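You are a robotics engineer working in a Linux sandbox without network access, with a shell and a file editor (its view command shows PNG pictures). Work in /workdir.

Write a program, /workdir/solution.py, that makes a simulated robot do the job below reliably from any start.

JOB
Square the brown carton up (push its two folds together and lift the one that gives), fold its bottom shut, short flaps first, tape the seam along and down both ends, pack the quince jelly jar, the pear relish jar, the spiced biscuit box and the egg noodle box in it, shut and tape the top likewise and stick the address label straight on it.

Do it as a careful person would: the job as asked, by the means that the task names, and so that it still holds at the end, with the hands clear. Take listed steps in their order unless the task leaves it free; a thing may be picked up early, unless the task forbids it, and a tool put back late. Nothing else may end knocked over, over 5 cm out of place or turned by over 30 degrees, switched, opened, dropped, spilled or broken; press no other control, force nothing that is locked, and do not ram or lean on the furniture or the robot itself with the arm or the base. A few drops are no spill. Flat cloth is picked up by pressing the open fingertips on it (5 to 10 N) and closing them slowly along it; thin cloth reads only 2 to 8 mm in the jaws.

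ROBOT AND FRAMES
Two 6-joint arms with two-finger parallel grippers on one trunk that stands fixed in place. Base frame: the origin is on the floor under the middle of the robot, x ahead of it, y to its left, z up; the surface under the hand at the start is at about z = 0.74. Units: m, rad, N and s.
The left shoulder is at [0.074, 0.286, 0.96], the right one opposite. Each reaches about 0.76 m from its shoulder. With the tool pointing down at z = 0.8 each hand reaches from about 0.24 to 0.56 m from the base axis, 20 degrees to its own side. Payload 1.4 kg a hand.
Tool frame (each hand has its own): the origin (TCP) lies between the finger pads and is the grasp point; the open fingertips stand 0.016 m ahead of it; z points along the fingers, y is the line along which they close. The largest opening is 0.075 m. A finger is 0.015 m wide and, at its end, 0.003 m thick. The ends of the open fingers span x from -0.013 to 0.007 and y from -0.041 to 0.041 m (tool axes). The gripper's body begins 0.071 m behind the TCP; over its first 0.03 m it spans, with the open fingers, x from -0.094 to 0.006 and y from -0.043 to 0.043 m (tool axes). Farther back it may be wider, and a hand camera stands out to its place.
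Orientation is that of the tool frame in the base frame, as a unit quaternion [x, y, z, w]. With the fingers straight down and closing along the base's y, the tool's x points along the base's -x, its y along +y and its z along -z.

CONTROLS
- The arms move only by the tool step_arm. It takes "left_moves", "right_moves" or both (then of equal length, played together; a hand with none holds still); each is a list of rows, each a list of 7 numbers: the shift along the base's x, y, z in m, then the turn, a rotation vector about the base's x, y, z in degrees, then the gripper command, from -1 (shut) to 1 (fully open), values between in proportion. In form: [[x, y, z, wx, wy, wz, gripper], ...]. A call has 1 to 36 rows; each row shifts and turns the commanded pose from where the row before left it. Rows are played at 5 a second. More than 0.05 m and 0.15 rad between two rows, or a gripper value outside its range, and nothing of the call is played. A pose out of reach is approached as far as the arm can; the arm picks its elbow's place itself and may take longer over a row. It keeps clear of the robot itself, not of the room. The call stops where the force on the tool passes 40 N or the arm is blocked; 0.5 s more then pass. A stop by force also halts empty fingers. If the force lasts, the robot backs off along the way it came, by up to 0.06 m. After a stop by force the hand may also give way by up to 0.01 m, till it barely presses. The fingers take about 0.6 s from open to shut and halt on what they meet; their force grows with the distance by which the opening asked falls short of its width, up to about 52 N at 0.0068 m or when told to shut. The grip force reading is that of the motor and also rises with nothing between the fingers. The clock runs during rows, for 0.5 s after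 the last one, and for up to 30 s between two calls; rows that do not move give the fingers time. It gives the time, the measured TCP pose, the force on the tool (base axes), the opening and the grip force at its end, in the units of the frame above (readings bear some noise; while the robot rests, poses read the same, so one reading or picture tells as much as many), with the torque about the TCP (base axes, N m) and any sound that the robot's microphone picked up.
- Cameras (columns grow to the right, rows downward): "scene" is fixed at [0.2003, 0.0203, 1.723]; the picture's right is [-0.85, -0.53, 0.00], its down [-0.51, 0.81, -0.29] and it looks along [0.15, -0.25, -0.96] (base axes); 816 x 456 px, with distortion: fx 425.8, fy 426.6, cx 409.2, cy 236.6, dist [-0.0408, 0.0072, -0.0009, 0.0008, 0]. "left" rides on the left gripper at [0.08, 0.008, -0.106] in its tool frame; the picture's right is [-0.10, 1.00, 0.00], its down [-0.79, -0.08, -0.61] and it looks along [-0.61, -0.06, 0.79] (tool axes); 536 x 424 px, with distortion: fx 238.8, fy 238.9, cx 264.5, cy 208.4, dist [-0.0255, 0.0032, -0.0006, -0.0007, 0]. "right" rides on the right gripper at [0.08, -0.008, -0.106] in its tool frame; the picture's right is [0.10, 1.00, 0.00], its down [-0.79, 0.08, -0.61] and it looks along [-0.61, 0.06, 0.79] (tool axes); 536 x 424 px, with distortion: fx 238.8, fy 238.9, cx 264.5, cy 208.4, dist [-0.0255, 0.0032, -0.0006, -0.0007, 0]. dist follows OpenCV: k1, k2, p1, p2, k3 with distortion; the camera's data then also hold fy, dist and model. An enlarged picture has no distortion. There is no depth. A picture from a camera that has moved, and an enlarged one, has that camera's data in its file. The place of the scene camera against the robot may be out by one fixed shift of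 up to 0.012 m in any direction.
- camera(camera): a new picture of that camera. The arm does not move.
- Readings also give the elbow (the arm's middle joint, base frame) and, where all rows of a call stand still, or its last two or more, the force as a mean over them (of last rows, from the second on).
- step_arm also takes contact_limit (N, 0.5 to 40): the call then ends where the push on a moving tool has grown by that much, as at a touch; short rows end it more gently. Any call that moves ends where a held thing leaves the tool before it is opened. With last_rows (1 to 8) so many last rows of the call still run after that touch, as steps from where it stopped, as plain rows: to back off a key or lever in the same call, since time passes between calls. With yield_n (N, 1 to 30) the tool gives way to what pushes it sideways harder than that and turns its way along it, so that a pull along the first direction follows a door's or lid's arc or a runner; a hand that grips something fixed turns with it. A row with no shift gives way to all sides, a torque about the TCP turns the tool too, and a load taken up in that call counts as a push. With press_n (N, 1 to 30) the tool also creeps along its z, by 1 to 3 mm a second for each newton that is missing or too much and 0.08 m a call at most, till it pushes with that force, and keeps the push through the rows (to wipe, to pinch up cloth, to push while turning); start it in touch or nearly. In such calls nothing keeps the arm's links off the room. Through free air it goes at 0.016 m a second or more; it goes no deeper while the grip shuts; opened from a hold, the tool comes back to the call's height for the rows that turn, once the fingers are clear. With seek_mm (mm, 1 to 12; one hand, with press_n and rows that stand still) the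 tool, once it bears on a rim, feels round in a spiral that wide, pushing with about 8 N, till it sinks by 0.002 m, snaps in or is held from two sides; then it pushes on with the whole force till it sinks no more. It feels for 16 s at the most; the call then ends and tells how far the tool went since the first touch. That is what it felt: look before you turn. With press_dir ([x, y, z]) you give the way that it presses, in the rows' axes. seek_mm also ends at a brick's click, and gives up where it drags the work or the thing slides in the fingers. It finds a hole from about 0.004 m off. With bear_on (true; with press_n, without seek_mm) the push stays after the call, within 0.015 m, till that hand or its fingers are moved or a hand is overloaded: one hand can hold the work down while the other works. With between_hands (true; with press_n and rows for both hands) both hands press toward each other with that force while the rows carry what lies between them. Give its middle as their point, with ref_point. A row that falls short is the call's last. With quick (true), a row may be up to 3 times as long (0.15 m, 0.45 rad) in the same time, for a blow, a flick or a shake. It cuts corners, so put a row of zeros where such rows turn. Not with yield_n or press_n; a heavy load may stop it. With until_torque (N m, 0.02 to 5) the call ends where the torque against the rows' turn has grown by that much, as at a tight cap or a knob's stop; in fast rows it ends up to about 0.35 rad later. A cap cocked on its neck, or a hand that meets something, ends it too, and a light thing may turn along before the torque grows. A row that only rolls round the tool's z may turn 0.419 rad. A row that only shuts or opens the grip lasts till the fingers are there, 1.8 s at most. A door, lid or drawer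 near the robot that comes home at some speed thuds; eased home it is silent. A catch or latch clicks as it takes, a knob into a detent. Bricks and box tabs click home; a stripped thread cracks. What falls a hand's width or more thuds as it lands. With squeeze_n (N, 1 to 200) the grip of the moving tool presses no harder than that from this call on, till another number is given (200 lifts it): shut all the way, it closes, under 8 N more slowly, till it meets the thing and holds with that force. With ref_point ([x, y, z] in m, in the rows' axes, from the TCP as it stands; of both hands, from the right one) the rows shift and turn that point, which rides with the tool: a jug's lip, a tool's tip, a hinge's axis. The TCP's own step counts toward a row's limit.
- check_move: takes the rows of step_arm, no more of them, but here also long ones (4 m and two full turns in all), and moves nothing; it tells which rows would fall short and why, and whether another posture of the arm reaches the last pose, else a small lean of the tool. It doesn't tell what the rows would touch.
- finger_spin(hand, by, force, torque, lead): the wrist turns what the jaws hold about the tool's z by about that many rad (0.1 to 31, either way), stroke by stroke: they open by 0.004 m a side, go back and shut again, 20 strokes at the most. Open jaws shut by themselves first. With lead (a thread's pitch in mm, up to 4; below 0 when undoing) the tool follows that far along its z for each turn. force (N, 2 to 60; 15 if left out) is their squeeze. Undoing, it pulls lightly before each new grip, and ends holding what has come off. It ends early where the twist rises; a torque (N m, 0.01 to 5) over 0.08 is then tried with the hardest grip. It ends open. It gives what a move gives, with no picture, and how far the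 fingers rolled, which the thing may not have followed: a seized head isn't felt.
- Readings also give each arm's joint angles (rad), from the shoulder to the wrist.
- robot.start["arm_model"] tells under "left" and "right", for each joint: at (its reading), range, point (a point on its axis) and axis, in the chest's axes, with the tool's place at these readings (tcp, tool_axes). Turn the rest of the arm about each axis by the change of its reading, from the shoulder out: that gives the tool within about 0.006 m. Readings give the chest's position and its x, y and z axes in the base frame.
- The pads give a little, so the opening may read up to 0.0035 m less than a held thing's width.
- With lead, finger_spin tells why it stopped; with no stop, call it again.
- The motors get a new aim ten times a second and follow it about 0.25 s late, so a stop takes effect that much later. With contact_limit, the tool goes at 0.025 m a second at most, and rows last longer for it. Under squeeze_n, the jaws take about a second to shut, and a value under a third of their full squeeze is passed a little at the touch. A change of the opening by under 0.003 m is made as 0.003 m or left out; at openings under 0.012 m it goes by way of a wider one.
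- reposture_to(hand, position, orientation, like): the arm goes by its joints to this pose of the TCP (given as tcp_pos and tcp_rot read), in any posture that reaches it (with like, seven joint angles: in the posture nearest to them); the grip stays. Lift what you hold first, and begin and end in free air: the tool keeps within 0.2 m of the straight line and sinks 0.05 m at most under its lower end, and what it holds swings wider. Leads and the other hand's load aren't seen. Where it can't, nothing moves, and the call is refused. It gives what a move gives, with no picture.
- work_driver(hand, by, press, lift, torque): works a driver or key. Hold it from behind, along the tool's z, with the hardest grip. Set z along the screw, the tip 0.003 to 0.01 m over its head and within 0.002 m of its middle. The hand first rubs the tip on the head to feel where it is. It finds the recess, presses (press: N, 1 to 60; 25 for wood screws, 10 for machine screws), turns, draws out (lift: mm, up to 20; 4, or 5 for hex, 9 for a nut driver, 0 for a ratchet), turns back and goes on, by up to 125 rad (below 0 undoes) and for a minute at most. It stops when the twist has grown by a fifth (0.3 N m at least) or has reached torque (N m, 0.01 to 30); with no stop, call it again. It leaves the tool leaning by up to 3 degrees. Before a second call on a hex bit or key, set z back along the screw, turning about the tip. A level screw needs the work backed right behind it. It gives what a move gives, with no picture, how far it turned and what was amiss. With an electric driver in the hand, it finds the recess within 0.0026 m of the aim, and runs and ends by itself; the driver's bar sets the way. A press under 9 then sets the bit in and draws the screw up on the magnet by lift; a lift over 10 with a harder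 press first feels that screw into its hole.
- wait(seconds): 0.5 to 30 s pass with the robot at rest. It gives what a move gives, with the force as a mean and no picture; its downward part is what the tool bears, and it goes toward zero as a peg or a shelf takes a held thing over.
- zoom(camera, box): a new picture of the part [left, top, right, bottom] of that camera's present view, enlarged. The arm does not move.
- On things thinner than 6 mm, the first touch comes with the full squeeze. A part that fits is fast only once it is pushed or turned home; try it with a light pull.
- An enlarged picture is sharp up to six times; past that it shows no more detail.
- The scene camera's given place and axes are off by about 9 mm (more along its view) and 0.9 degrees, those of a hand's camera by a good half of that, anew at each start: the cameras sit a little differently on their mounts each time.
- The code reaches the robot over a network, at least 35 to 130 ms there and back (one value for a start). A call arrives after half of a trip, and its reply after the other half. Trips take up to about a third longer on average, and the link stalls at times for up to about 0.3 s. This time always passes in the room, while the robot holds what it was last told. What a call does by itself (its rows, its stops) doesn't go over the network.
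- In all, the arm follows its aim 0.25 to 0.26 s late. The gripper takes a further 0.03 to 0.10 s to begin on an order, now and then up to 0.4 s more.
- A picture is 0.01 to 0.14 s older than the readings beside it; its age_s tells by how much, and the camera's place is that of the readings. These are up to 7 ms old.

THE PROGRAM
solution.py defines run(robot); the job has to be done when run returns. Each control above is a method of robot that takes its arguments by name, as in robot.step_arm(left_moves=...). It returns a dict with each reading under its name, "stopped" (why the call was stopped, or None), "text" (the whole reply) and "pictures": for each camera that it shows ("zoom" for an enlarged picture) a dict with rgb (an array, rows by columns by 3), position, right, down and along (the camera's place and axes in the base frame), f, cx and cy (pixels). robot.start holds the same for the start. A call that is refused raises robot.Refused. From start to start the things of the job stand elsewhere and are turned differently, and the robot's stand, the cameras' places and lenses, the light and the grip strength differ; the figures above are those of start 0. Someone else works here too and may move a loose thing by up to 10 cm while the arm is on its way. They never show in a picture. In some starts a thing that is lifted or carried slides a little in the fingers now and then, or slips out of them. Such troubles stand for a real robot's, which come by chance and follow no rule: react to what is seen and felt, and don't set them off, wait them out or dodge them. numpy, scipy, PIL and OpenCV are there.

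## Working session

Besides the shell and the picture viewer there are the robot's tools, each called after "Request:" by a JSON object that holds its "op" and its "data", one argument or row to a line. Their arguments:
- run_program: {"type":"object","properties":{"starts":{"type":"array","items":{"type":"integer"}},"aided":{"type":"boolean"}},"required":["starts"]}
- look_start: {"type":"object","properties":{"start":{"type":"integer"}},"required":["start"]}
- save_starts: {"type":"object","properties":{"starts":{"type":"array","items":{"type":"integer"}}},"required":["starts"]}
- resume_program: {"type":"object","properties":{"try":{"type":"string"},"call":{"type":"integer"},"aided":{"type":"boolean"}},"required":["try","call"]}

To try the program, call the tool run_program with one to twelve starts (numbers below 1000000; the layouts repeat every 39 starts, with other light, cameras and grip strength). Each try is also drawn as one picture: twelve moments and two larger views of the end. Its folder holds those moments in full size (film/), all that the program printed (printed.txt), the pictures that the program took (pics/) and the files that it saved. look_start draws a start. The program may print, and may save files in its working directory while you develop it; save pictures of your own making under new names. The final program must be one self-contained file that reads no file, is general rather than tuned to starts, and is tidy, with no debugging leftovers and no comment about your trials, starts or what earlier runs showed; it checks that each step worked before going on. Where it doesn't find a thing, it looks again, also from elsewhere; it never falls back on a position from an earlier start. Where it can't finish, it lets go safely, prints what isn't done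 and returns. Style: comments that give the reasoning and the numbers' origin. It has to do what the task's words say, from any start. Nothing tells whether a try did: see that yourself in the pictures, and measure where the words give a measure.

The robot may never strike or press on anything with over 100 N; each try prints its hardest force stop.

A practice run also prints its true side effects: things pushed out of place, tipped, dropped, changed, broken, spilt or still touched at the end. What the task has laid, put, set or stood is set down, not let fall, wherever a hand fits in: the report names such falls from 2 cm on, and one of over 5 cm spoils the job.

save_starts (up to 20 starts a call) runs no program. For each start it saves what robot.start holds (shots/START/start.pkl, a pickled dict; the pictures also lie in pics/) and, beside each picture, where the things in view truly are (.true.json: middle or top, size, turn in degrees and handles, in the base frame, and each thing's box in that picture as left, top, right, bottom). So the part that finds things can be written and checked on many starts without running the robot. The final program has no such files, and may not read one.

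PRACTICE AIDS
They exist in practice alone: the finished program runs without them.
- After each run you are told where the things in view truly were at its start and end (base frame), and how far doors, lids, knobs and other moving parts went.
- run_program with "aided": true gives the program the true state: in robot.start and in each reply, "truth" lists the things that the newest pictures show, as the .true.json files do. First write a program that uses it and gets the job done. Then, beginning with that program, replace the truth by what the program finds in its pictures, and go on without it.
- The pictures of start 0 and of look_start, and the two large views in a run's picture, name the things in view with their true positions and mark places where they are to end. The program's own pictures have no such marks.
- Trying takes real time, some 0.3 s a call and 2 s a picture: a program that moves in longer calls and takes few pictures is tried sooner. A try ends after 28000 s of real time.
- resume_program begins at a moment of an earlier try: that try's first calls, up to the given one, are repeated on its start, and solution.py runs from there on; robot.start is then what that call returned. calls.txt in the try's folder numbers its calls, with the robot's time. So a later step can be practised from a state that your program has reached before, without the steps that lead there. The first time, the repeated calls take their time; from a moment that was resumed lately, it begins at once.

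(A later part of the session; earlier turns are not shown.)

```bash
cd /workdir; ls; ls runs | tail -12; wc -l src/*.py; cat mk.sh; cat tools/lg.sh
```

```text
__pycache__
exp
mk.sh
pics
runs
shots
solution.py
src
start0
tools
view
054_start57
054_start64
054_start67
054_start72
055_start101
055_start103
055_start106
055_start109
055_start45
055_start50
055_start79
055_start93
   177 src/a_math.py
   272 src/b_rig.py
   187 src/c_calib.py
   179 src/d_space.py
   164 src/dev0.py
    58 src/dev1.py
   213 src/e_sight.py
   188 src/f_things.py
   281 src/g_shop.py
   140 src/h_square.py
   341 src/i_flaps.py
   367 src/j_tape.py
   145 src/k_pack.py
   180 src/l_label.py
    96 src/m_job.py
   174 src/z_dev.py
  3162 total
#!/bin/bash
# mk.sh exp/file.py : library + dev harness + experiment -> solution.py
cd /workdir; cat src/[a-y]_*.py src/z_dev.py "$@" > solution.py; python3 -m py_compile solution.py && echo built
#!/bin/bash
# lg.sh run start [from-pattern] : compact log
f=/workdir/runs/$1_start$2/log.txt
awk -v p="${3:-.}" '$0 ~ p {on=1} on' $f | grep -v '^  File\|^    [a-z~^]\|^  *[~^]\|^Trace\|^$' | sed -E 's/ [a-z]*t[f]=-?[0-3]( |$)/ /g; s/ [a-z]*t[f]=-?[0-3]( |$)/ /g; s/ [bflr]bf=-?[01]( |$)/ /g; s/ [bflr]bf=-?[01]( |$)/ /g; s/ [br]w=[0-9]+//g; s/folds=\[0, 0, 0, 0\] //; s/  +/ /g; s/\[ /[/g' | cut -c1-${W:-200}
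```

```bash
cd /workdir; cat src/a_math.py src/b_rig.py
```

```text
import copy
import functools
import itertools
import math

import cv2
import numpy as np
from scipy.optimize import least_squares
from scipy.spatial.transform import Rotation

X, Y, Z = np.eye(3)
TABLE = 0.74
BOARD = TABLE + 0.008  # top of the two wooden boards


class Trouble(Exception):
    """Something has not worked; the text says what."""


class Stopped(Trouble):
    """The robot has broken off a move."""


# ---------------------------------------------------------------- geometry

def vec(*values):
    return np.array(values, float)


def norm(v):
    return float(np.linalg.norm(v))


def unit(v):
    return np.asarray(v, float) / np.linalg.norm(v)


def cross(a, b):
    return np.array([a[1] * b[2] - a[2] * b[1], a[2] * b[0] - a[0] * b[2], a[0] * b[1] - a[1] * b[0]])


def turn(rotvec):
    return cv2.Rodrigues(np.asarray(rotvec, float))[0]


def rot(axis, degrees):
    return turn(unit(axis) * math.radians(degrees))


def rotvec(R):
    return Rotation.from_matrix(R).as_rotvec()


def cos(degrees):
    return math.cos(math.radians(degrees))


def sin(degrees):
    return math.sin(math.radians(degrees))


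def heading(v):
    return math.degrees(math.atan2(v[1], v[0]))


def wrap(degrees, period=360):
    return (degrees + period / 2) % period - period / 2


def axes(z, x=None, y=None):
    """Right-handed axes with this z, and x or y as near as can be to the given one."""
    z = unit(z)
    if x is None:
        x = cross(y, z)
    x = unit(x - z * np.dot(x, z))
    return np.column_stack([x, cross(z, x), z])


class Pose:
    """A frame: origin p and axes R. pose @ pose chains frames, pose @ points places points."""

    def __init__(self, p=(0, 0, 0), R=np.eye(3)):
        self.p, self.R = np.array(p, float), np.array(R, float)

    def __matmul__(self, other):
        if isinstance(other, Pose):
            return Pose(self.p + self.R @ other.p, self.R @ other.R)
        return self.p + np.asarray(other, float) @ self.R.T

    def __add__(self, shift):
        return Pose(self.p + shift, self.R)

    def __sub__(self, shift):
        return Pose(self.p - shift, self.R)

    def inv(self):
        return Pose(-self.p @ self.R, self.R.T)

    def toward(self, other, share):
        return Pose(self.p + share * (other.p - self.p), turn(share * rotvec(other.R @ self.R.T)) @ self.R)

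    def turned(self, R, about):
        return Pose(about + R @ (self.p - about), R @ self.R)


# ---------------------------------------------------------------- arm model
# Lengths and joint ranges are those of robot.start["arm_model"], whose third joint is fixed
# and left out here. side is +1 for the right arm and -1 for the left, its mirror image.

# The elbow is kept from stretching, at 0.24, where its friction would read as a huge force.
RANGE = np.array([[-2.583, 3.019], [-1.536, 2.059], [0.38, 3.054],
                  [-1.536, 1.536], [0.035, 3.107], [-2.059, 2.059]])
UPPER_ARM, FOREARM, WRIST = vec(0, 0, 0.264), vec(-0.06, 0, 0.245), vec(0, 0, 0.074)
HAND = vec(0.044, 0, 0.1664)  # from the fifth joint to the TCP, tool axes
TIP = vec(-0.003, 0, 0.016)  # middle of the fingers' ends, tool axes


def chain(side, q):
    """A point on each joint's axis, the axes, and the tool's pose."""
    R = turn(side * q[0] * Z)
    at = vec(0.06, -0.3 * side, 0.96)
    points, spins = [at], [side * Z]
    at = at + 0.02 * R[:, 0]
    for angle, link in zip(q[1:4], (UPPER_ARM, FOREARM, WRIST)):
        points.append(at)
        spins.append(R[:, 1])
        R = R @ turn(angle * Y)
        at = at + R @ link
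    spins.append(side * R[:, 0])
    R = R @ turn(side * (q[4] - math.pi / 2) * X)
    spins.append(side * R[:, 2])
    R = R @ turn(side * q[5] * Z)
    return np.array(points + [at, at]), np.array(spins), Pose(at + R @ HAND, R)


def forward(side, q):
    return chain(side, q)[2]


def inverse(side, pose):
    """The joint angles of a tool pose (elbow up), or None beyond the arm's length."""
    w = pose.p - pose.R @ HAND - vec(0.06, -0.3 * side, 0.96)
    azimuth = math.atan2(w[1], w[0])
    R = turn(-azimuth * Z) @ pose.R
    pitch = math.atan2(R[0, 2], R[2, 2])
    out = math.hypot(w[0], w[1]) - 0.02 - WRIST[2] * math.sin(pitch)
    up = w[2] - WRIST[2] * math.cos(pitch)
    a, b = UPPER_ARM[2], math.hypot(FOREARM[0], FOREARM[2])
    bend = (out * out + up * up - a * a - b * b) / (2 * a * b)
    if abs(bend) > 1:
        return None
    bend = math.acos(bend)
    q2 = math.atan2(out, up) - math.atan2(b * math.sin(bend), a + b * math.cos(bend))
    q3 = bend + math.atan2(-FOREARM[0], FOREARM[2])
    level = vec(math.cos(pitch), 0, -math.sin(pitch))
    return vec(side * azimuth, q2, q3, wrap(pitch - q2 - q3, 2 * math.pi),
               math.acos(min(1, max(-1, side * R[1, 2]))),
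               side * math.atan2(cross(level, R[:, 0]) @ R[:, 2], level @ R[:, 0]))


def joint_torques(side, q, loads):
    """Torques at the joints of forces given as (point in tool axes, force in base axes)."""
    points, spins, tool = chain(side, q)
    torques = np.zeros(6)
    for at, force in loads:
        torques += (spins * np.cross(tool @ at - points, force)).sum(1)
    return torques


def own_weight(side, q):
    """Torques of the arm's weight, from rough link masses (kg) at the links' middles."""
    points, spins, tool = chain(side, q)
    middles = [*(points[1:4] + points[2:5]) / 2, points[4], tool @ vec(-0.035, 0, -0.09)]
    torques = np.zeros(6)
    for last, (mass, at) in enumerate(zip((1.4, 1.0, 0.46, 0.35, 0.65), middles), 2):
        torques[:last] += (spins * np.cross(at - points, -9.81 * mass * Z)).sum(1)[:last]
    return torques


# ---------------------------------------------------------------- driving the arms
# Each joint is a spring between its aim and its reading, with dry friction. These figures
# follow from how far the readings trail the aims under known loads. Leading the aim by
# torque / stiffness makes a hand rest where it is wanted and push with a chosen force.

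STIFFNESS = vec(80, 80, 80, 10, 10, 10)  # N m / rad
FRICTION = vec(0.35, 0.75, 0.55, 0.06, 0.065, 0.047)  # N m
FLEX = np.radians([0.05, 0.05, 0.08, 0.45, 0.45, 0.45])  # rad / N m, beyond what the motors read
PLAY = math.radians(0.26)  # slack of the first joint; weight takes up that of the others
WIDEST = 0.075


class Arm:
    """One arm. Poses and joint angles are true ones unless their name says read or aim."""

    def __init__(self, name):
        self.name, self.side = name, 1 if name == "right" else -1
        self.offset = np.zeros(6)  # true minus read joint angles, found by calibrate()
        self.mount = None  # the hand camera in tool axes
        self.carry(None)
        self.lead, self.trim, self.slack = np.zeros(6), np.zeros(6), 0.0
        self.aim = self.goal = self.grip = None
        self.source = self.girth = None  # where its load was picked up, and how wide it read
        self.pinch = None  # the flap that it holds, and the tool's pose in that flap's frame

    def carry(self, thing, hold=None):
        """Note what the hand holds, and that thing's frame in tool axes."""
        self.load, self.hold = thing, hold
        self.carried = [(hold @ thing.middle, -thing.weight * Z)] if thing else []
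        self.held = placed(hold, thing.balls) if thing else np.zeros((0, 4))

    def take_reading(self, reply):
        self.read = np.delete(np.array(reply[self.name + "_joint angles"], float), 2)
        self.read_pose = Pose(reply[self.name + "_tcp_pos"],
                              Rotation.from_quat(reply[self.name + "_tcp_rot"]).as_matrix())
        self.width = reply[self.name + "_gripper_width"]

    def sag(self, q):
        weight = own_weight(self.side, q) + joint_torques(self.side, q, self.carried)
        return FLEX * weight + vec(self.slack, 0, 0, 0, 0, 0)

    @property
    def q(self):
        return self.read + self.offset + self.sag(self.read) - FLEX * self.strain()

    @property
    def pose(self):
        return forward(self.side, self.q)

    @property
    def tip(self):
        return self.pose @ TIP

    @property
    def target(self):
        return forward(self.side, self.goal)

    def forget_aim(self):
        """After a stop the robot aims at where it stood, from where a load has since sunk."""
        self.aim = forward(self.side, self.read - joint_torques(self.side, self.read, self.carried) / STIFFNESS)
        self.lead, self.trim, self.push = np.zeros(6), np.zeros(6), np.zeros(6)
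        self.goal, self.force, self.adrift = self.q, None, True
        self.grip = 0 if self.load or self.width < 0.006 else self.width

    def room(self, q):
        """How far (rad) the nearest joint is from its end."""
        if q is None:
            return -9.0
        return min((q - self.offset - RANGE[:, 0]).min(), (RANGE[:, 1] - q + self.offset).min())

    def solve(self, pose):
        q = inverse(self.side, pose)
        if self.room(q) < -0.03:
            raise Trouble(f"the {self.name} hand cannot reach {np.round(pose.p, 2)}")
        return q

    def line(self, *poses, step=0.025, rows=1):
        """Joint angles, one set a row, along straight lines through the poses."""
        path, start = [], self.target
        for end in poses:
            count = math.ceil(max(rows, norm(end.p - start.p) / step, norm(rotvec(end.R @ start.R.T)) / (4 * step)))
            path += [self.solve(start.toward(end, k / count)) for k in range(1, count + 1)]
            start = end
        return path

    def aim_for(self, q, push):
        """The aim that brings the joints to q while they exert the torques push."""
        moved = q - self.goal
        self.lead = np.clip(self.lead + 8 * moved, -FRICTION / STIFFNESS, FRICTION / STIFFNESS)
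        self.slack = float(np.clip(self.slack - moved[0], -PLAY, PLAY))
        self.trim *= np.exp(-np.abs(moved) / 0.15)  # what held in one posture fades in the next
        self.goal, self.push = q, push
        torques = push - joint_torques(self.side, q, self.carried)
        aim = q - self.offset - self.sag(q) + torques / STIFFNESS + FLEX * push + self.lead + self.trim
        return forward(self.side, np.clip(aim, RANGE[:, 0] + 0.004, RANGE[:, 1] - 0.004))

    def correct(self):
        """A joint that fell short gets more of a lead; one that overshot is led back."""
        error = self.goal - self.q
        error[np.abs(error) < 0.0006] = 0
        self.trim = np.clip(self.trim + error * (error * self.lead > 0), -0.04, 0.04)
        self.lead = np.where(error == 0, self.lead, np.sign(error) * FRICTION / STIFFNESS)

    def strain(self):
        """Torques that the joints exert on what the hand touches, from how far they trail."""
        aimed = inverse(self.side, self.aim)
        trail = np.zeros(6) if aimed is None else aimed - self.read - self.lead - self.trim
        return trail * STIFFNESS + joint_torques(self.side, self.read, self.carried)

    def felt(self, at=TIP):
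        """The force that the hand exerts at a point given in tool axes."""
        points, spins, tool = chain(self.side, self.q)
        levers = np.cross(spins, tool @ at - points)
        return np.linalg.lstsq(levers / FRICTION[:, None], self.strain() / FRICTION, rcond=None)[0]


class Rig:
    """The robot: plays paths of true joint angles and takes pictures with true camera poses."""

    def __init__(self, robot):
        self.robot = robot
        self.left, self.right = self.arms = Arm("left"), Arm("right")
        for arm in self.arms:
            arm.take_reading(robot.start)
            arm.forget_aim()
            arm.adrift = False
            arm.mount = arm.read_pose.inv() @ View(robot.start["pictures"][arm.name]).pose
        self.lenses = {name: View(robot.start["pictures"][name]) for name in ("scene", "left", "right")}
        self.scene_error = Pose()
        self.heard = ""  # the sounds of the last path

    def play(self, paths, forces=None, grips=None, **options):
        """Play {arm: path} together.

        forces maps an arm to the (point in tool axes, force) that it exerts at the path's end,
        or to a list of these, one a row. grips maps an arm to its opening (m) at the end."""
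        count = max(map(len, paths.values()))
        tracks = {}
        for arm, path in paths.items():
            force, push0, grip0 = (forces or {}).get(arm), arm.push, arm.grip
            arm.grip = (grips or {}).get(arm, grip0)
            tracks[arm] = [(arm.aim, grip0)]
            for k in range(count):
                q, share = path[min(k, len(path) - 1)], (k + 1) / count
                if isinstance(force, list):
                    push = joint_torques(arm.side, q, [force[min(k, len(force) - 1)]])
                else:
                    push = (1 - share) * push0 + share * joint_torques(arm.side, q, [force] if force else [])
                tracks[arm].append((arm.aim_for(q, push), grip0 + share * (arm.grip - grip0)))
            arm.aim, arm.force = tracks[arm][-1][0], force[-1] if isinstance(force, list) else force
        rows, self.heard = {arm: [] for arm in paths}, ""
        for k in range(count):
            steps = {arm: (t[k + 1][0].p - t[k][0].p, rotvec(t[k + 1][0].R @ t[k][0].R.T))
                     for arm, t in tracks.items()}
            # A row may be 0.05 m and 0.15 rad long at the most.
            parts = max(1 + int(max(norm(shift) / 0.048, norm(spin) / 0.145)) for shift, spin in steps.values())
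            for arm, (shift, spin) in steps.items():
                grip = min(1.0, max(-1.0, 2 * tracks[arm][k + 1][1] / WIDEST - 1))
                rows[arm] += [[*(shift / parts).tolist(), *np.degrees(spin / parts).tolist(), float(grip)]] * parts
        for first in range(0, len(next(iter(rows.values()))), 36):
            moves = {arm.name + "_moves": r[first:first + 36] for arm, r in rows.items()}
            reply = self.robot.step_arm(**moves, **options)
            self.heard += str(reply.get("heard") or "")
            for arm in self.arms:
                arm.take_reading(reply)
            if reply["stopped"] or "out of reach" in reply["text"]:
                for arm in self.arms if reply["stopped"] else paths:
                    arm.forget_aim()
                raise Stopped(reply["stopped"] or "a pose was out of reach")

    def take_aim(self, arm):
        """Rows are steps from the robot's aim, which a stop leaves only roughly known. A move by the joints sets it anew."""
        try:
            reply = self.robot.reposture_to(hand=arm.name, position=arm.aim.p.tolist(), like=np.insert(arm.read, 2, 0).tolist(),
                                            orientation=Rotation.from_matrix(arm.aim.R).as_quat().tolist())
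        except self.robot.Refused:
            return
        for each in self.arms:
            each.take_reading(reply)
        arm.adrift = False
        log('   AIM', arm.name, (arm.strain() / FRICTION).round(1), reply['text'][:100].replace('\n', ' '))

    def move(self, arm, *poses, force=None, grip=None, step=0.025, rows=1, **options):
        """Straight lines of one hand; force is exerted at the fingertips."""
        self.play({arm: arm.line(*poses, step=step, rows=rows)}, None if force is None else {arm: (TIP, force)},
                  None if grip is None else {arm: grip}, **options)

    def settle(self, *arms, within=0.0012):
        """Work off what friction or a springy load has left between the goal and the hand."""
        for _ in range(3):
            off = [arm for arm in arms if norm(arm.pose.p - arm.target.p) > within]
            if not off:
                return
            for arm in off:
                arm.correct()
            self.play({arm: [arm.goal] * 2 for arm in off}, {arm: arm.force for arm in off})

    def aimed(self, view, arm):
        """The view with its camera's true pose and with the arms that may hide things in it."""
        view.pose = arm.pose @ arm.mount if arm else self.scene_error @ view.pose
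        view.postures = [(each, each.q - each.offset, each.width) for each in self.arms]
        return view

    def preview(self, arm=None):
        """A camera as it stands now, to tell what a picture would take in."""
        return self.aimed(copy.copy(self.lenses[arm.name if arm else "scene"]), arm)

    def look(self, arm=None, box=None):
        """A picture by a hand's camera or, with no arm, the scene's; enlarged if box is given."""
        name = arm.name if arm else "scene"
        if box is None:
            reply = self.robot.camera(camera=name)
        else:
            reply, name = self.robot.zoom(camera=name, box=[int(round(b)) for b in box]), "zoom"
        return self.aimed(View(reply["pictures"][name], arm), arm)


def joint_line(side, start, end, step=0.035):
    """Joint angles, one set a row, on the straight way in joint space; eased at both ends."""
    probes = [forward(side, start + (end - start) * k / 8) for k in range(9)]
    length = sum(max(norm(a.p - b.p), norm(rotvec(a.R @ b.R.T)) / 3.6) for a, b in zip(probes, probes[1:]))
    count = math.ceil(length / step) + 2
    speeds = np.minimum(1, np.minimum(np.arange(count) + 1, count - np.arange(count)) / 2.5)
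    return [start + (end - start) * share for share in np.cumsum(speeds) / speeds.sum()]


# ---------------------------------------------------------------- pictures

class View:
    """A picture with its camera's pose (x right, y down, z along) and lens."""

    def __init__(self, picture, arm=None):
        self.rgb, self.arm = np.ascontiguousarray(picture["rgb"]), arm
        U, _, W = np.linalg.svd(np.column_stack([picture["right"], picture["down"], picture["along"]]))
        self.pose = Pose(picture["position"], U @ W)
        self.f = picture["f"]
        self.K = np.array([[self.f, 0, picture["cx"]], [0, picture.get("fy", self.f), picture["cy"]], [0, 0, 1]])
        self.dist = np.array(picture.get("dist", np.zeros(5)), float)
        self.size = self.rgb.shape[1::-1]
        self.postures = []
        if arm:
            self.q = arm.q - arm.offset

    def blockers(self):
        """Balls round the arms, grown to close the gaps between them."""
        balls = np.vstack([part for arm, q, width in self.postures for part in arm_balls(arm, q + arm.offset, width)])
        balls[:, 3] += 0.006
        return balls[np.linalg.norm(balls[:, :3] - self.pose.p, axis=1) > balls[:, 3] + 0.012]

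    def project(self, points):
        """Pixels of base-frame points; far outside the picture for points that it cannot show."""
        c = (np.asarray(points, float) - self.pose.p) @ self.pose.R
        x, y = c[..., 0] / np.maximum(c[..., 2], 1e-3), c[..., 1] / np.maximum(c[..., 2], 1e-3)
        k1, k2, p1, p2, k3 = self.dist
        r2 = np.minimum(x * x + y * y, 3.0)  # the lens model holds within the field of view only
        radial = 1 + r2 * (k1 + r2 * (k2 + r2 * k3))
        xc, yc = np.clip(x, -2, 2), np.clip(y, -2, 2)
        u = x * radial + 2 * p1 * xc * yc + p2 * (r2 + 2 * xc * xc)
        v = y * radial + 2 * p2 * xc * yc + p1 * (r2 + 2 * yc * yc)
        return np.stack([self.K[0, 0] * u + self.K[0, 2], self.K[1, 1] * v + self.K[1, 2]], -1)

    def sight(self, pixels):
        """Lines of sight through pixels in the camera's axes, with z = 1."""
        flat = cv2.undistortPoints(np.asarray(pixels, float).reshape(-1, 1, 2), self.K, self.dist).reshape(-1, 2)
        return np.column_stack([flat, np.ones(len(flat))])

    def on_level(self, pixels, z):
        rays = self.sight(pixels) @ self.pose.R.T
        return self.pose.p + rays * ((z - self.pose.p[2]) / rays[:, 2])[:, None]
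```

```bash
cd /workdir; cat src/g_shop.py src/m_job.py
```

```text
# ---------------------------------------------------------------- the robot at its table

def lean(azimuth, tilt, roll=0):
    """Tool axes that point tilt degrees off straight down toward an azimuth; unrolled, the camera is behind."""
    ahead = rot(Z, azimuth) @ X
    return axes(ahead * sin(tilt) - Z * cos(tilt), x=-ahead * cos(tilt) - Z * sin(tilt)) @ rot(Z, -roll)


def at_point(point, R, at):
    """The pose with axes R that brings its point at to a point of the room."""
    return Pose(point - R @ at, R)


def foremost(R, direction, width=0.0):
    """The point of the fingers' ends (tool axes) that leads when they go in a direction."""
    corners = np.array([[x, y * (width / 2 + 0.003), TIP[2]] for x in (-0.008, 0.006) for y in (1, -1)])
    ahead = corners @ R.T @ direction
    return corners[ahead > ahead.max() - 0.0005].mean(0)


def bearing(arm, point):
    return heading(point - vec(0.06, -0.3 * arm.side, 0))


def steps(start, end, step):
    """Values after start up to end, at most step apart."""
    return np.linspace(start, end, 2 + int(abs(end - start) / step))[1:]


SEEN = 0.3  # share of its edges from which a thing counts as found; chance fits stay below it


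class Shop:
    """The robot and what it knows of the things before it."""

    def __init__(self, robot):
        self.rig = Rig(robot)
        self.left, self.right = self.rig.arms
        self.goods = [packet("the biscuit box", (0.075, 0.048, 0.056), "teal"),
                      packet("the noodle box", (0.06, 0.044, 0.066), "purple"), jar(), jar()]
        self.feeder = Thing("the label feeder", FEEDER, (("white",), 0.075, LABEL[:2]), period=360)
        self.gun = Thing("the tape gun", GUN, (("blue",), 0.045, (0.12, 0.035), -0.094, -0.0175), period=360,
                         weight=5.4, middle=(0.005, 0, 0.029))
        self.card = Thing("the card", CARD, None)
        self.board = slab("the parts board", (0.21, 0.33, 0.008))
        self.gun_board = slab("the tape gun's board", (0.15, 0.33, 0.008))
        self.things = [*self.goods, self.feeder, self.gun, self.card, self.board, self.gun_board]
        self.carton = self.edge = self.gun_home = self.label_plan = None
        self.maybe = []  # the states that the carton may be left in, should the present step break off

    def room(self, *without):
        """The shapes of all things but the carton and those named."""
        return [shape for thing in self.things if thing not in without for shape in thing.shapes]

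    def all(self, *without):
        return self.room(*without) + (self.carton.shapes if self.carton else [])

    def other(self, arm):
        return self.left if arm is self.right else self.right

    def mate(self, arm, pose=None, width=None):
        """Balls round the other arm, as it stands or with its hand in a pose."""
        other = self.other(arm)
        return np.vstack(arm_balls(other, other.goal if pose is None else other.solve(pose), width))

    def floor_under(self, place):
        spot = vec(*place[:2], TABLE + 0.004, 0)[None]
        return BOARD if min(board.shapes[0].gaps(spot) for board in (self.board, self.gun_board)) < 0 else TABLE

    # ---- moving

    def rank(self, arm, options, boxes=None, mate=True):
        """The score and key of the option (key, stations) that leaves the joints and the hand the most room.

        A station is a pose, the jaws' opening, and the boxes that the fingertips may touch in it.
        mate says if the other arm stays as it stands, or lists its balls station by station.
        The score is 1 or more where there is room enough, and below 0 where the hand would brush something."""
        boxes = [CHEST, *(self.room() if boxes is None else boxes)]
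        mates = mate if isinstance(mate, list) else [self.mate(arm) if mate else None]
        reached = []
        for key, stations in options:
            postures = [inverse(arm.side, pose) for pose, *_ in stations]
            reached.append((min(map(arm.room, postures)), key, stations, postures))
        best = -0.6, None
        for room, key, stations, postures in sorted(reached, key=lambda r: -r[0]):
            score = 1.0 + min(room, 0.4) if room > 0.15 else 1.15 * room / 0.15
            for q, (_, width, *touched), others in zip(postures, stations, itertools.cycle(mates)):
                if room < 0 or score <= best[0]:
                    break
                gap = clearance(arm, q, boxes, others, width, [TABLE_TOP, *touched])
                score = min(score, 1.0 + 10 * (gap - 0.012) if gap > 0.012 else gap / 0.012)
            else:
                best = max(best, (score, key), key=lambda b: b[0])
        return best

    def choose(self, arm, options, boxes=None, mate=True):
        self.score, key = self.rank(arm, options, boxes, mate)
        if key is None:
            raise Trouble(f"the {arm.name} hand has no room to work")
        return key

    def go(self, arm, goal, grip=None):
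        """Take a hand through free air to a pose or to joint angles; grip is set on the way."""
        end = arm.solve(goal) if isinstance(goal, Pose) else goal
        if arm.adrift:
            self.rig.take_aim(arm)
        grip0, arm.grip = arm.grip, max(arm.grip, grip or 0)
        try:
            way = find_way(arm, arm.goal, end, [TABLE_TOP, CHEST, *self.all()], self.mate(arm))
        finally:
            arm.grip = grip0
        path = [q for a, b in zip(way, way[1:]) for q in joint_line(arm.side, a, b) + [b]]
        self.rig.play({arm: path}, grips=None if grip is None else {arm: grip})

    def go_both(self, goal, grip):
        """Take each hand to its goal(arm); the left makes way first if it is where the right has to go."""
        if ball_gap(self.mate(self.left, goal(self.right), grip), self.mate(self.right)) < 0.03:
            self.park(self.left)
        for arm in (self.right, self.left):
            self.go(arm, goal(arm), grip)

    def back_off(self, arm):
        """Draw a hand away from what it may touch: up, back or between, whichever is the clearest."""
        boxes, others = [TABLE_TOP, CHEST, *self.all()], self.mate(arm)

        def ease(way):
            postures = [inverse(arm.side, arm.target + way * share) for share in (0.3, 0.6, 1)]
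            if min(map(arm.room, postures)) < 0:
                return -9
            return sum(min(0.03, clearance(arm, q, boxes, others)) for q in postures)

        for wanted in (0.04, 0.015, 0.015, 0.015):
            back, home = -arm.target.R[:, 2], -rot(Z, bearing(arm, arm.target.p)) @ X
            way = max((0.04 * unit(way) for way in (Z, back, Z + 0.9 * back, Z + home)), key=ease)
            if ease(way) == -9 or clearance(arm, arm.goal, boxes, others) > wanted:
                return
            self.rig.move(arm, arm.target + way, step=0.01)

    def park(self, arm):
        self.go(arm, PARKED + arm.offset)

    def face(self, arm, point, distance=0.2, turned=0):
        """Point a free hand at a place, which its camera then sees above the fingers."""
        options = []
        for azimuth in range(-40, 41, 20):
            for tilt in (15, 30, 45, 60):
                R = lean(bearing(arm, point) + turned + azimuth, tilt)
                options += [(pose, [(pose, arm.grip)]) for pose in (at_point(point, R @ rot(Z, a), distance * Z) for a in (-90, 0, 90))]
        self.go(arm, self.choose(arm, options, self.all()))

    # ---- looking

    def glance(self, point, radius):
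        """Pictures of a place by each camera that has it in view; the scene's is enlarged."""
        views = []
        for arm in (None, *self.rig.arms):
            lens = self.rig.preview(arm)
            middle, depth = lens.project(point), (point - lens.pose.p) @ lens.pose.R[:, 2]
            half = radius * lens.f / max(depth, 0.05)
            if depth > 0.03 and (np.abs(middle - np.divide(lens.size, 2)) < np.divide(lens.size, 2) + half / 2).all():
                box = np.r_[np.maximum(middle - half, 0), np.minimum(middle + half, lens.size)]
                if arm is None or depth < 0.6:
                    views.append(self.rig.look(arm, None if arm else box))
        return views

    def viewpoints(self, point, arms):
        """Pictures of a place as the cameras stand, and then more and more by the free arms."""
        views = self.glance(point, 0.2)
        yield views
        for turned in (0, -45, 45):
            for arm in arms:
                try:
                    self.face(arm, point, 0.24, turned)
                except Trouble:
                    continue
                views = views + self.glance(point, 0.2)
                yield views

    def survey(self):
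        """Calibrate, and find the table's front edge and all that stands on it."""
        views = calibrate(self.rig)
        table = colour_map(views, ("table",), TABLE)
        self.edge = level(*border(table, 1.2, 0.1, 0.5)[0], TABLE)
        # The card stands beyond the boards, which are 0.33 m deep.
        line, rise = border(colour_map(views, ("card",), TABLE) - table, 0.42, self.front(0) + 0.3, self.front(0) + 0.6)
        self.card.pose = level(*line, TABLE) if rise > 0.25 else None
        flat = Thing("the carton", [block((0.325, 0.238, 0.009), "tan")], (("tan",), 0.009, (0.325, 0.238)), TABLE)
        # Where a thing is not found in the pictures so far, the hands look over the table part by part.
        places = [(arm, vec(x, y, TABLE)) for x in (0.42, 0.6)
                  for arm, y in ((self.right, -0.55), (self.left, 0.1), (self.right, -0.2))]
        for thing in (self.feeder, self.gun, *self.goods, self.board, self.gun_board, flat):
            on_it = {self.board: [self.feeder, *self.goods], self.gun_board: [self.gun]}.get(thing)
            near = (np.mean([each.pose.p for each in on_it], 0), 0.08) if on_it else ()
            near = (self.feeder.pose.p, 0.33) if thing in self.goods else near
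            while not (fit := thing.seek(views, self.room(), *near)) or fit.quality < SEEN:
                if not places:
                    raise Trouble(f"{thing.name} is not to be seen")
                arm, place = places.pop(0)
                self.face(arm, place, 0.3)
                views += self.glance(place, 0.25)
            thing.put(fit)
        # Flat, the carton lies on a long wall to the left and a short one to the right, 2 degrees from shut.
        x, y, yaw = flat.place
        pose = level(x, y, wrap(yaw + 90, 180) - 90) @ Pose(-DEEP / 2 * Y, rot(X, 90))
        self.carton = Carton(pose, 88).resting()

    def front(self, y):
        """The x of the table's front edge."""
        return (self.edge.p @ self.edge.R[:, 0] - y * self.edge.R[1, 0]) / self.edge.R[0, 0]

    def find(self, thing, *arms):
        """Look where a thing is now, with the free arms if need be; True if it is where it was."""
        before, others = thing.place, self.all(thing)
        for views in self.viewpoints(thing.pose.p, arms):
            fit = thing.fit(views, before, others)
            if fit.quality < 1.5 * SEEN:
                sought = thing.seek(views, others, before, 0.3)
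                fit = sought if sought and sought.quality > fit.quality + 0.05 else fit
            if thing.weight and thing.floor != self.floor_under(fit.values):
                thing.floor = self.floor_under(fit.values)
                fit = thing.fit(views, fit.values, others)
            self.fit = fit
            if fit.quality > SEEN and fit.doubt[:2].max() < 0.002:
                thing.put(fit)
                return norm(fit.values[:2] - before[:2]) < 0.015
        raise Trouble(f"{thing.name} is not to be seen")

    def see_held(self, arm):
        """Look how a thing lies in the jaws, in whose plane it may have slid; False if it is not there."""
        thing, hold = arm.load, arm.hold

        def slid(values):
            return Pose((values[0], 0, values[1]), rot(Y, values[2])) @ hold

        views, arm.held = self.glance(arm.pose @ hold @ thing.middle, 0.2), arm.held[:0]
        for spread in (vec(0.003, 0.003, 3), vec(0.012, 0.01, 12)):
            fit = self.fit = Fit(lambda values: moved(arm.pose @ slid(values), thing.parts), np.zeros(3), spread, views, self.all(), 0.005)
            if fit.quality > 1.3 * SEEN:
                break
        arm.carry(thing, slid(fit.values) if fit.quality > SEEN else hold)
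        return fit.quality > SEEN

    def fit_carton(self, guess, views, shift, skew, folds):
        """Fit a carton's place (within about shift), its skew and its flaps (within so many degrees)."""
        spread = [shift, shift, 400 * shift, skew] + [folds.get(side, 0.01) for side in SIDES]
        fit = Fit(lambda values: guess.varied(*values).shapes, np.zeros(8), spread, views, self.room(), 0.01)
        fit.carton = guess.varied(*fit.values)
        return fit

    def seek_carton(self, guesses, views, shift, skew, folds):
        """The fit of the first guess, unless another is clearly better. While all are poor, it looks ever farther off."""
        ring = [0.075 * vec(cos(angle), sin(angle), 0) for angle in range(0, 360, 45)]
        best = None
        for spread, shifts, enough in ((shift, [0], 1.6), (0.02, [0], 1.5), (0.04, [0], 1.3), (0.025, ring, 0)):
            for guess, by in itertools.product(guesses, shifts):
                fit = self.fit_carton(guess.but(pose=guess.pose + by), views, spread, skew, folds)
                fit.merit = fit.quality - 0.04 * (guess is not guesses[0]) - 0.04 * (spread != shift)
                best = fit if best is None or fit.merit > best.merit else best
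            if best.quality > enough * SEEN:
                break
        return best

    def see_carton(self, *arms, guesses=(), shift=0.008, skew=0.01, **folds):
        """Look how the carton is now, with the free arms if need be; it is like one of the guesses, or as it was."""
        guesses = guesses or [self.carton]
        for views in self.viewpoints(np.mean([guess.pose @ (-0.3 * DEEP * Z) for guess in guesses], 0), arms):
            fit = self.seek_carton(guesses, views, shift, skew, folds)
            if fit.quality > 1.3 * SEEN and fit.doubt[:2].max() < 0.002 and fit.doubt[2:4].max() < 1.5:
                break
        self.fit = fit
        if fit.quality < SEEN:
            raise Trouble("the carton is not to be seen")
        self.carton = fit.carton
        return self.carton

    def carton_moved(self, *arms, **folds):
        """A last look before the carton is touched."""
        before = self.carton.pose
        return norm(self.see_carton(*arms, **folds).pose.p - before.p) > 0.008


# ---------------------------------------------------------------- the job
# Every step starts from the state that it finds, so one that breaks off is simply begun again
# once the hands are clear and the things have been looked at.

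def stand_to_fold(shop):
    stand_up(shop, work_place(shop))


def stand_to_pack(shop):
    stand_up(shop, pack_place(shop))


def park_both(shop):
    for arm in shop.rig.arms:
        shop.park(arm)


FOLDING = [start_folds, fold_shut]
TAPING = [tape_seam, tape_end, change_ends, tape_end, lay_gun_down]
JOB = [("find the things", [Shop.survey]),
       ("square the carton up", [open_carton, stand_to_fold, square_up]),
       ("fold its bottom shut", FOLDING),
       ("tape its bottom", TAPING),
       ("turn it over", [lay_over, stand_to_pack]),
       ("pack the goods", [find_goods] + [pack_next] * len(SLOTS)),
       ("fold its top shut", FOLDING),
       ("tape its top", TAPING),
       ("put the tape gun back", [return_gun]),
       ("stick the label on", [take_label, lay_label, press_label]),
       ("take the hands away", [park_both])]
ATTEMPTS = 6


def clear_hands(shop):
    """Stop pressing, let go of flaps, draw both hands back, and put down what they carry."""
    rig = shop.rig
    # The jaws get a second to show if they still hold their load.
    rig.play({arm: [arm.q] * 5 for arm in rig.arms},
             grips={arm: min(WIDEST, arm.width + 0.014) for arm in rig.arms if not arm.load})
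    for arm in rig.arms:
        arm.pinch = None
        if lost_load(arm):
            thing, fell = arm.load, arm.pose @ arm.hold
            thing.pose = level(*fell.p[:2], heading(fell.R[:, 0]), thing.floor)
            arm.carry(None)
            if thing in shop.goods and (np.abs(shop.carton.pose.inv() @ fell.p) < (LONG, WIDE, 9)).all():
                print(f"{thing.name} has fallen into the carton")
                thing.pose = None
    for arm in sorted(rig.arms, key=lambda arm: -arm.pose.p[2]):
        shop.back_off(arm)
    for arm in sorted(rig.arms, key=lambda arm: bool(arm.load)):
        if arm.load and arm.source:
            set_down(shop, arm, arm.source)
        shop.park(arm)


def take_stock(shop):
    """Look at all that a trouble may have changed."""
    if shop.carton:
        free = [arm for arm in shop.rig.arms if not arm.load]
        skew = 0.01 if shop.carton.floored else 5
        shop.see_carton(guesses=shop.maybe, shift=0.015, skew=skew, **dict.fromkeys(SIDES, 6))
        if free:
            shop.face(free[0], shop.carton.pose.p, 0.2)
        shop.see_carton(*free, guesses=[shop.carton, *(guess.but(pose=shop.carton.pose) for guess in shop.maybe
                                                       if guess.lying == shop.carton.lying)], skew=skew, **dict.fromkeys(SIDES, 6))
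        find_goods(shop)
        park_both(shop)


def carry_out(shop, step):
    """Do a step, again if need be; True if it has worked."""
    shop.maybe = []
    for attempt in range(ATTEMPTS):
        try:
            if attempt:
                clear_hands(shop)
                take_stock(shop)
            step(shop)
            return True
        except (Trouble, shop.rig.robot.Refused) as trouble:
            print(f"{step.__name__}: {trouble}")
            troubled(shop)
    return False


def run(robot):
    shop = Shop(robot)
    for number, (_, job_steps) in enumerate(JOB):
        if not all(carry_out(shop, step) for step in job_steps):
            print("Not done:", "; ".join(name for name, _ in JOB[number:]))
            carry_out(shop, clear_hands)
            return
    print("The job is done.")
```

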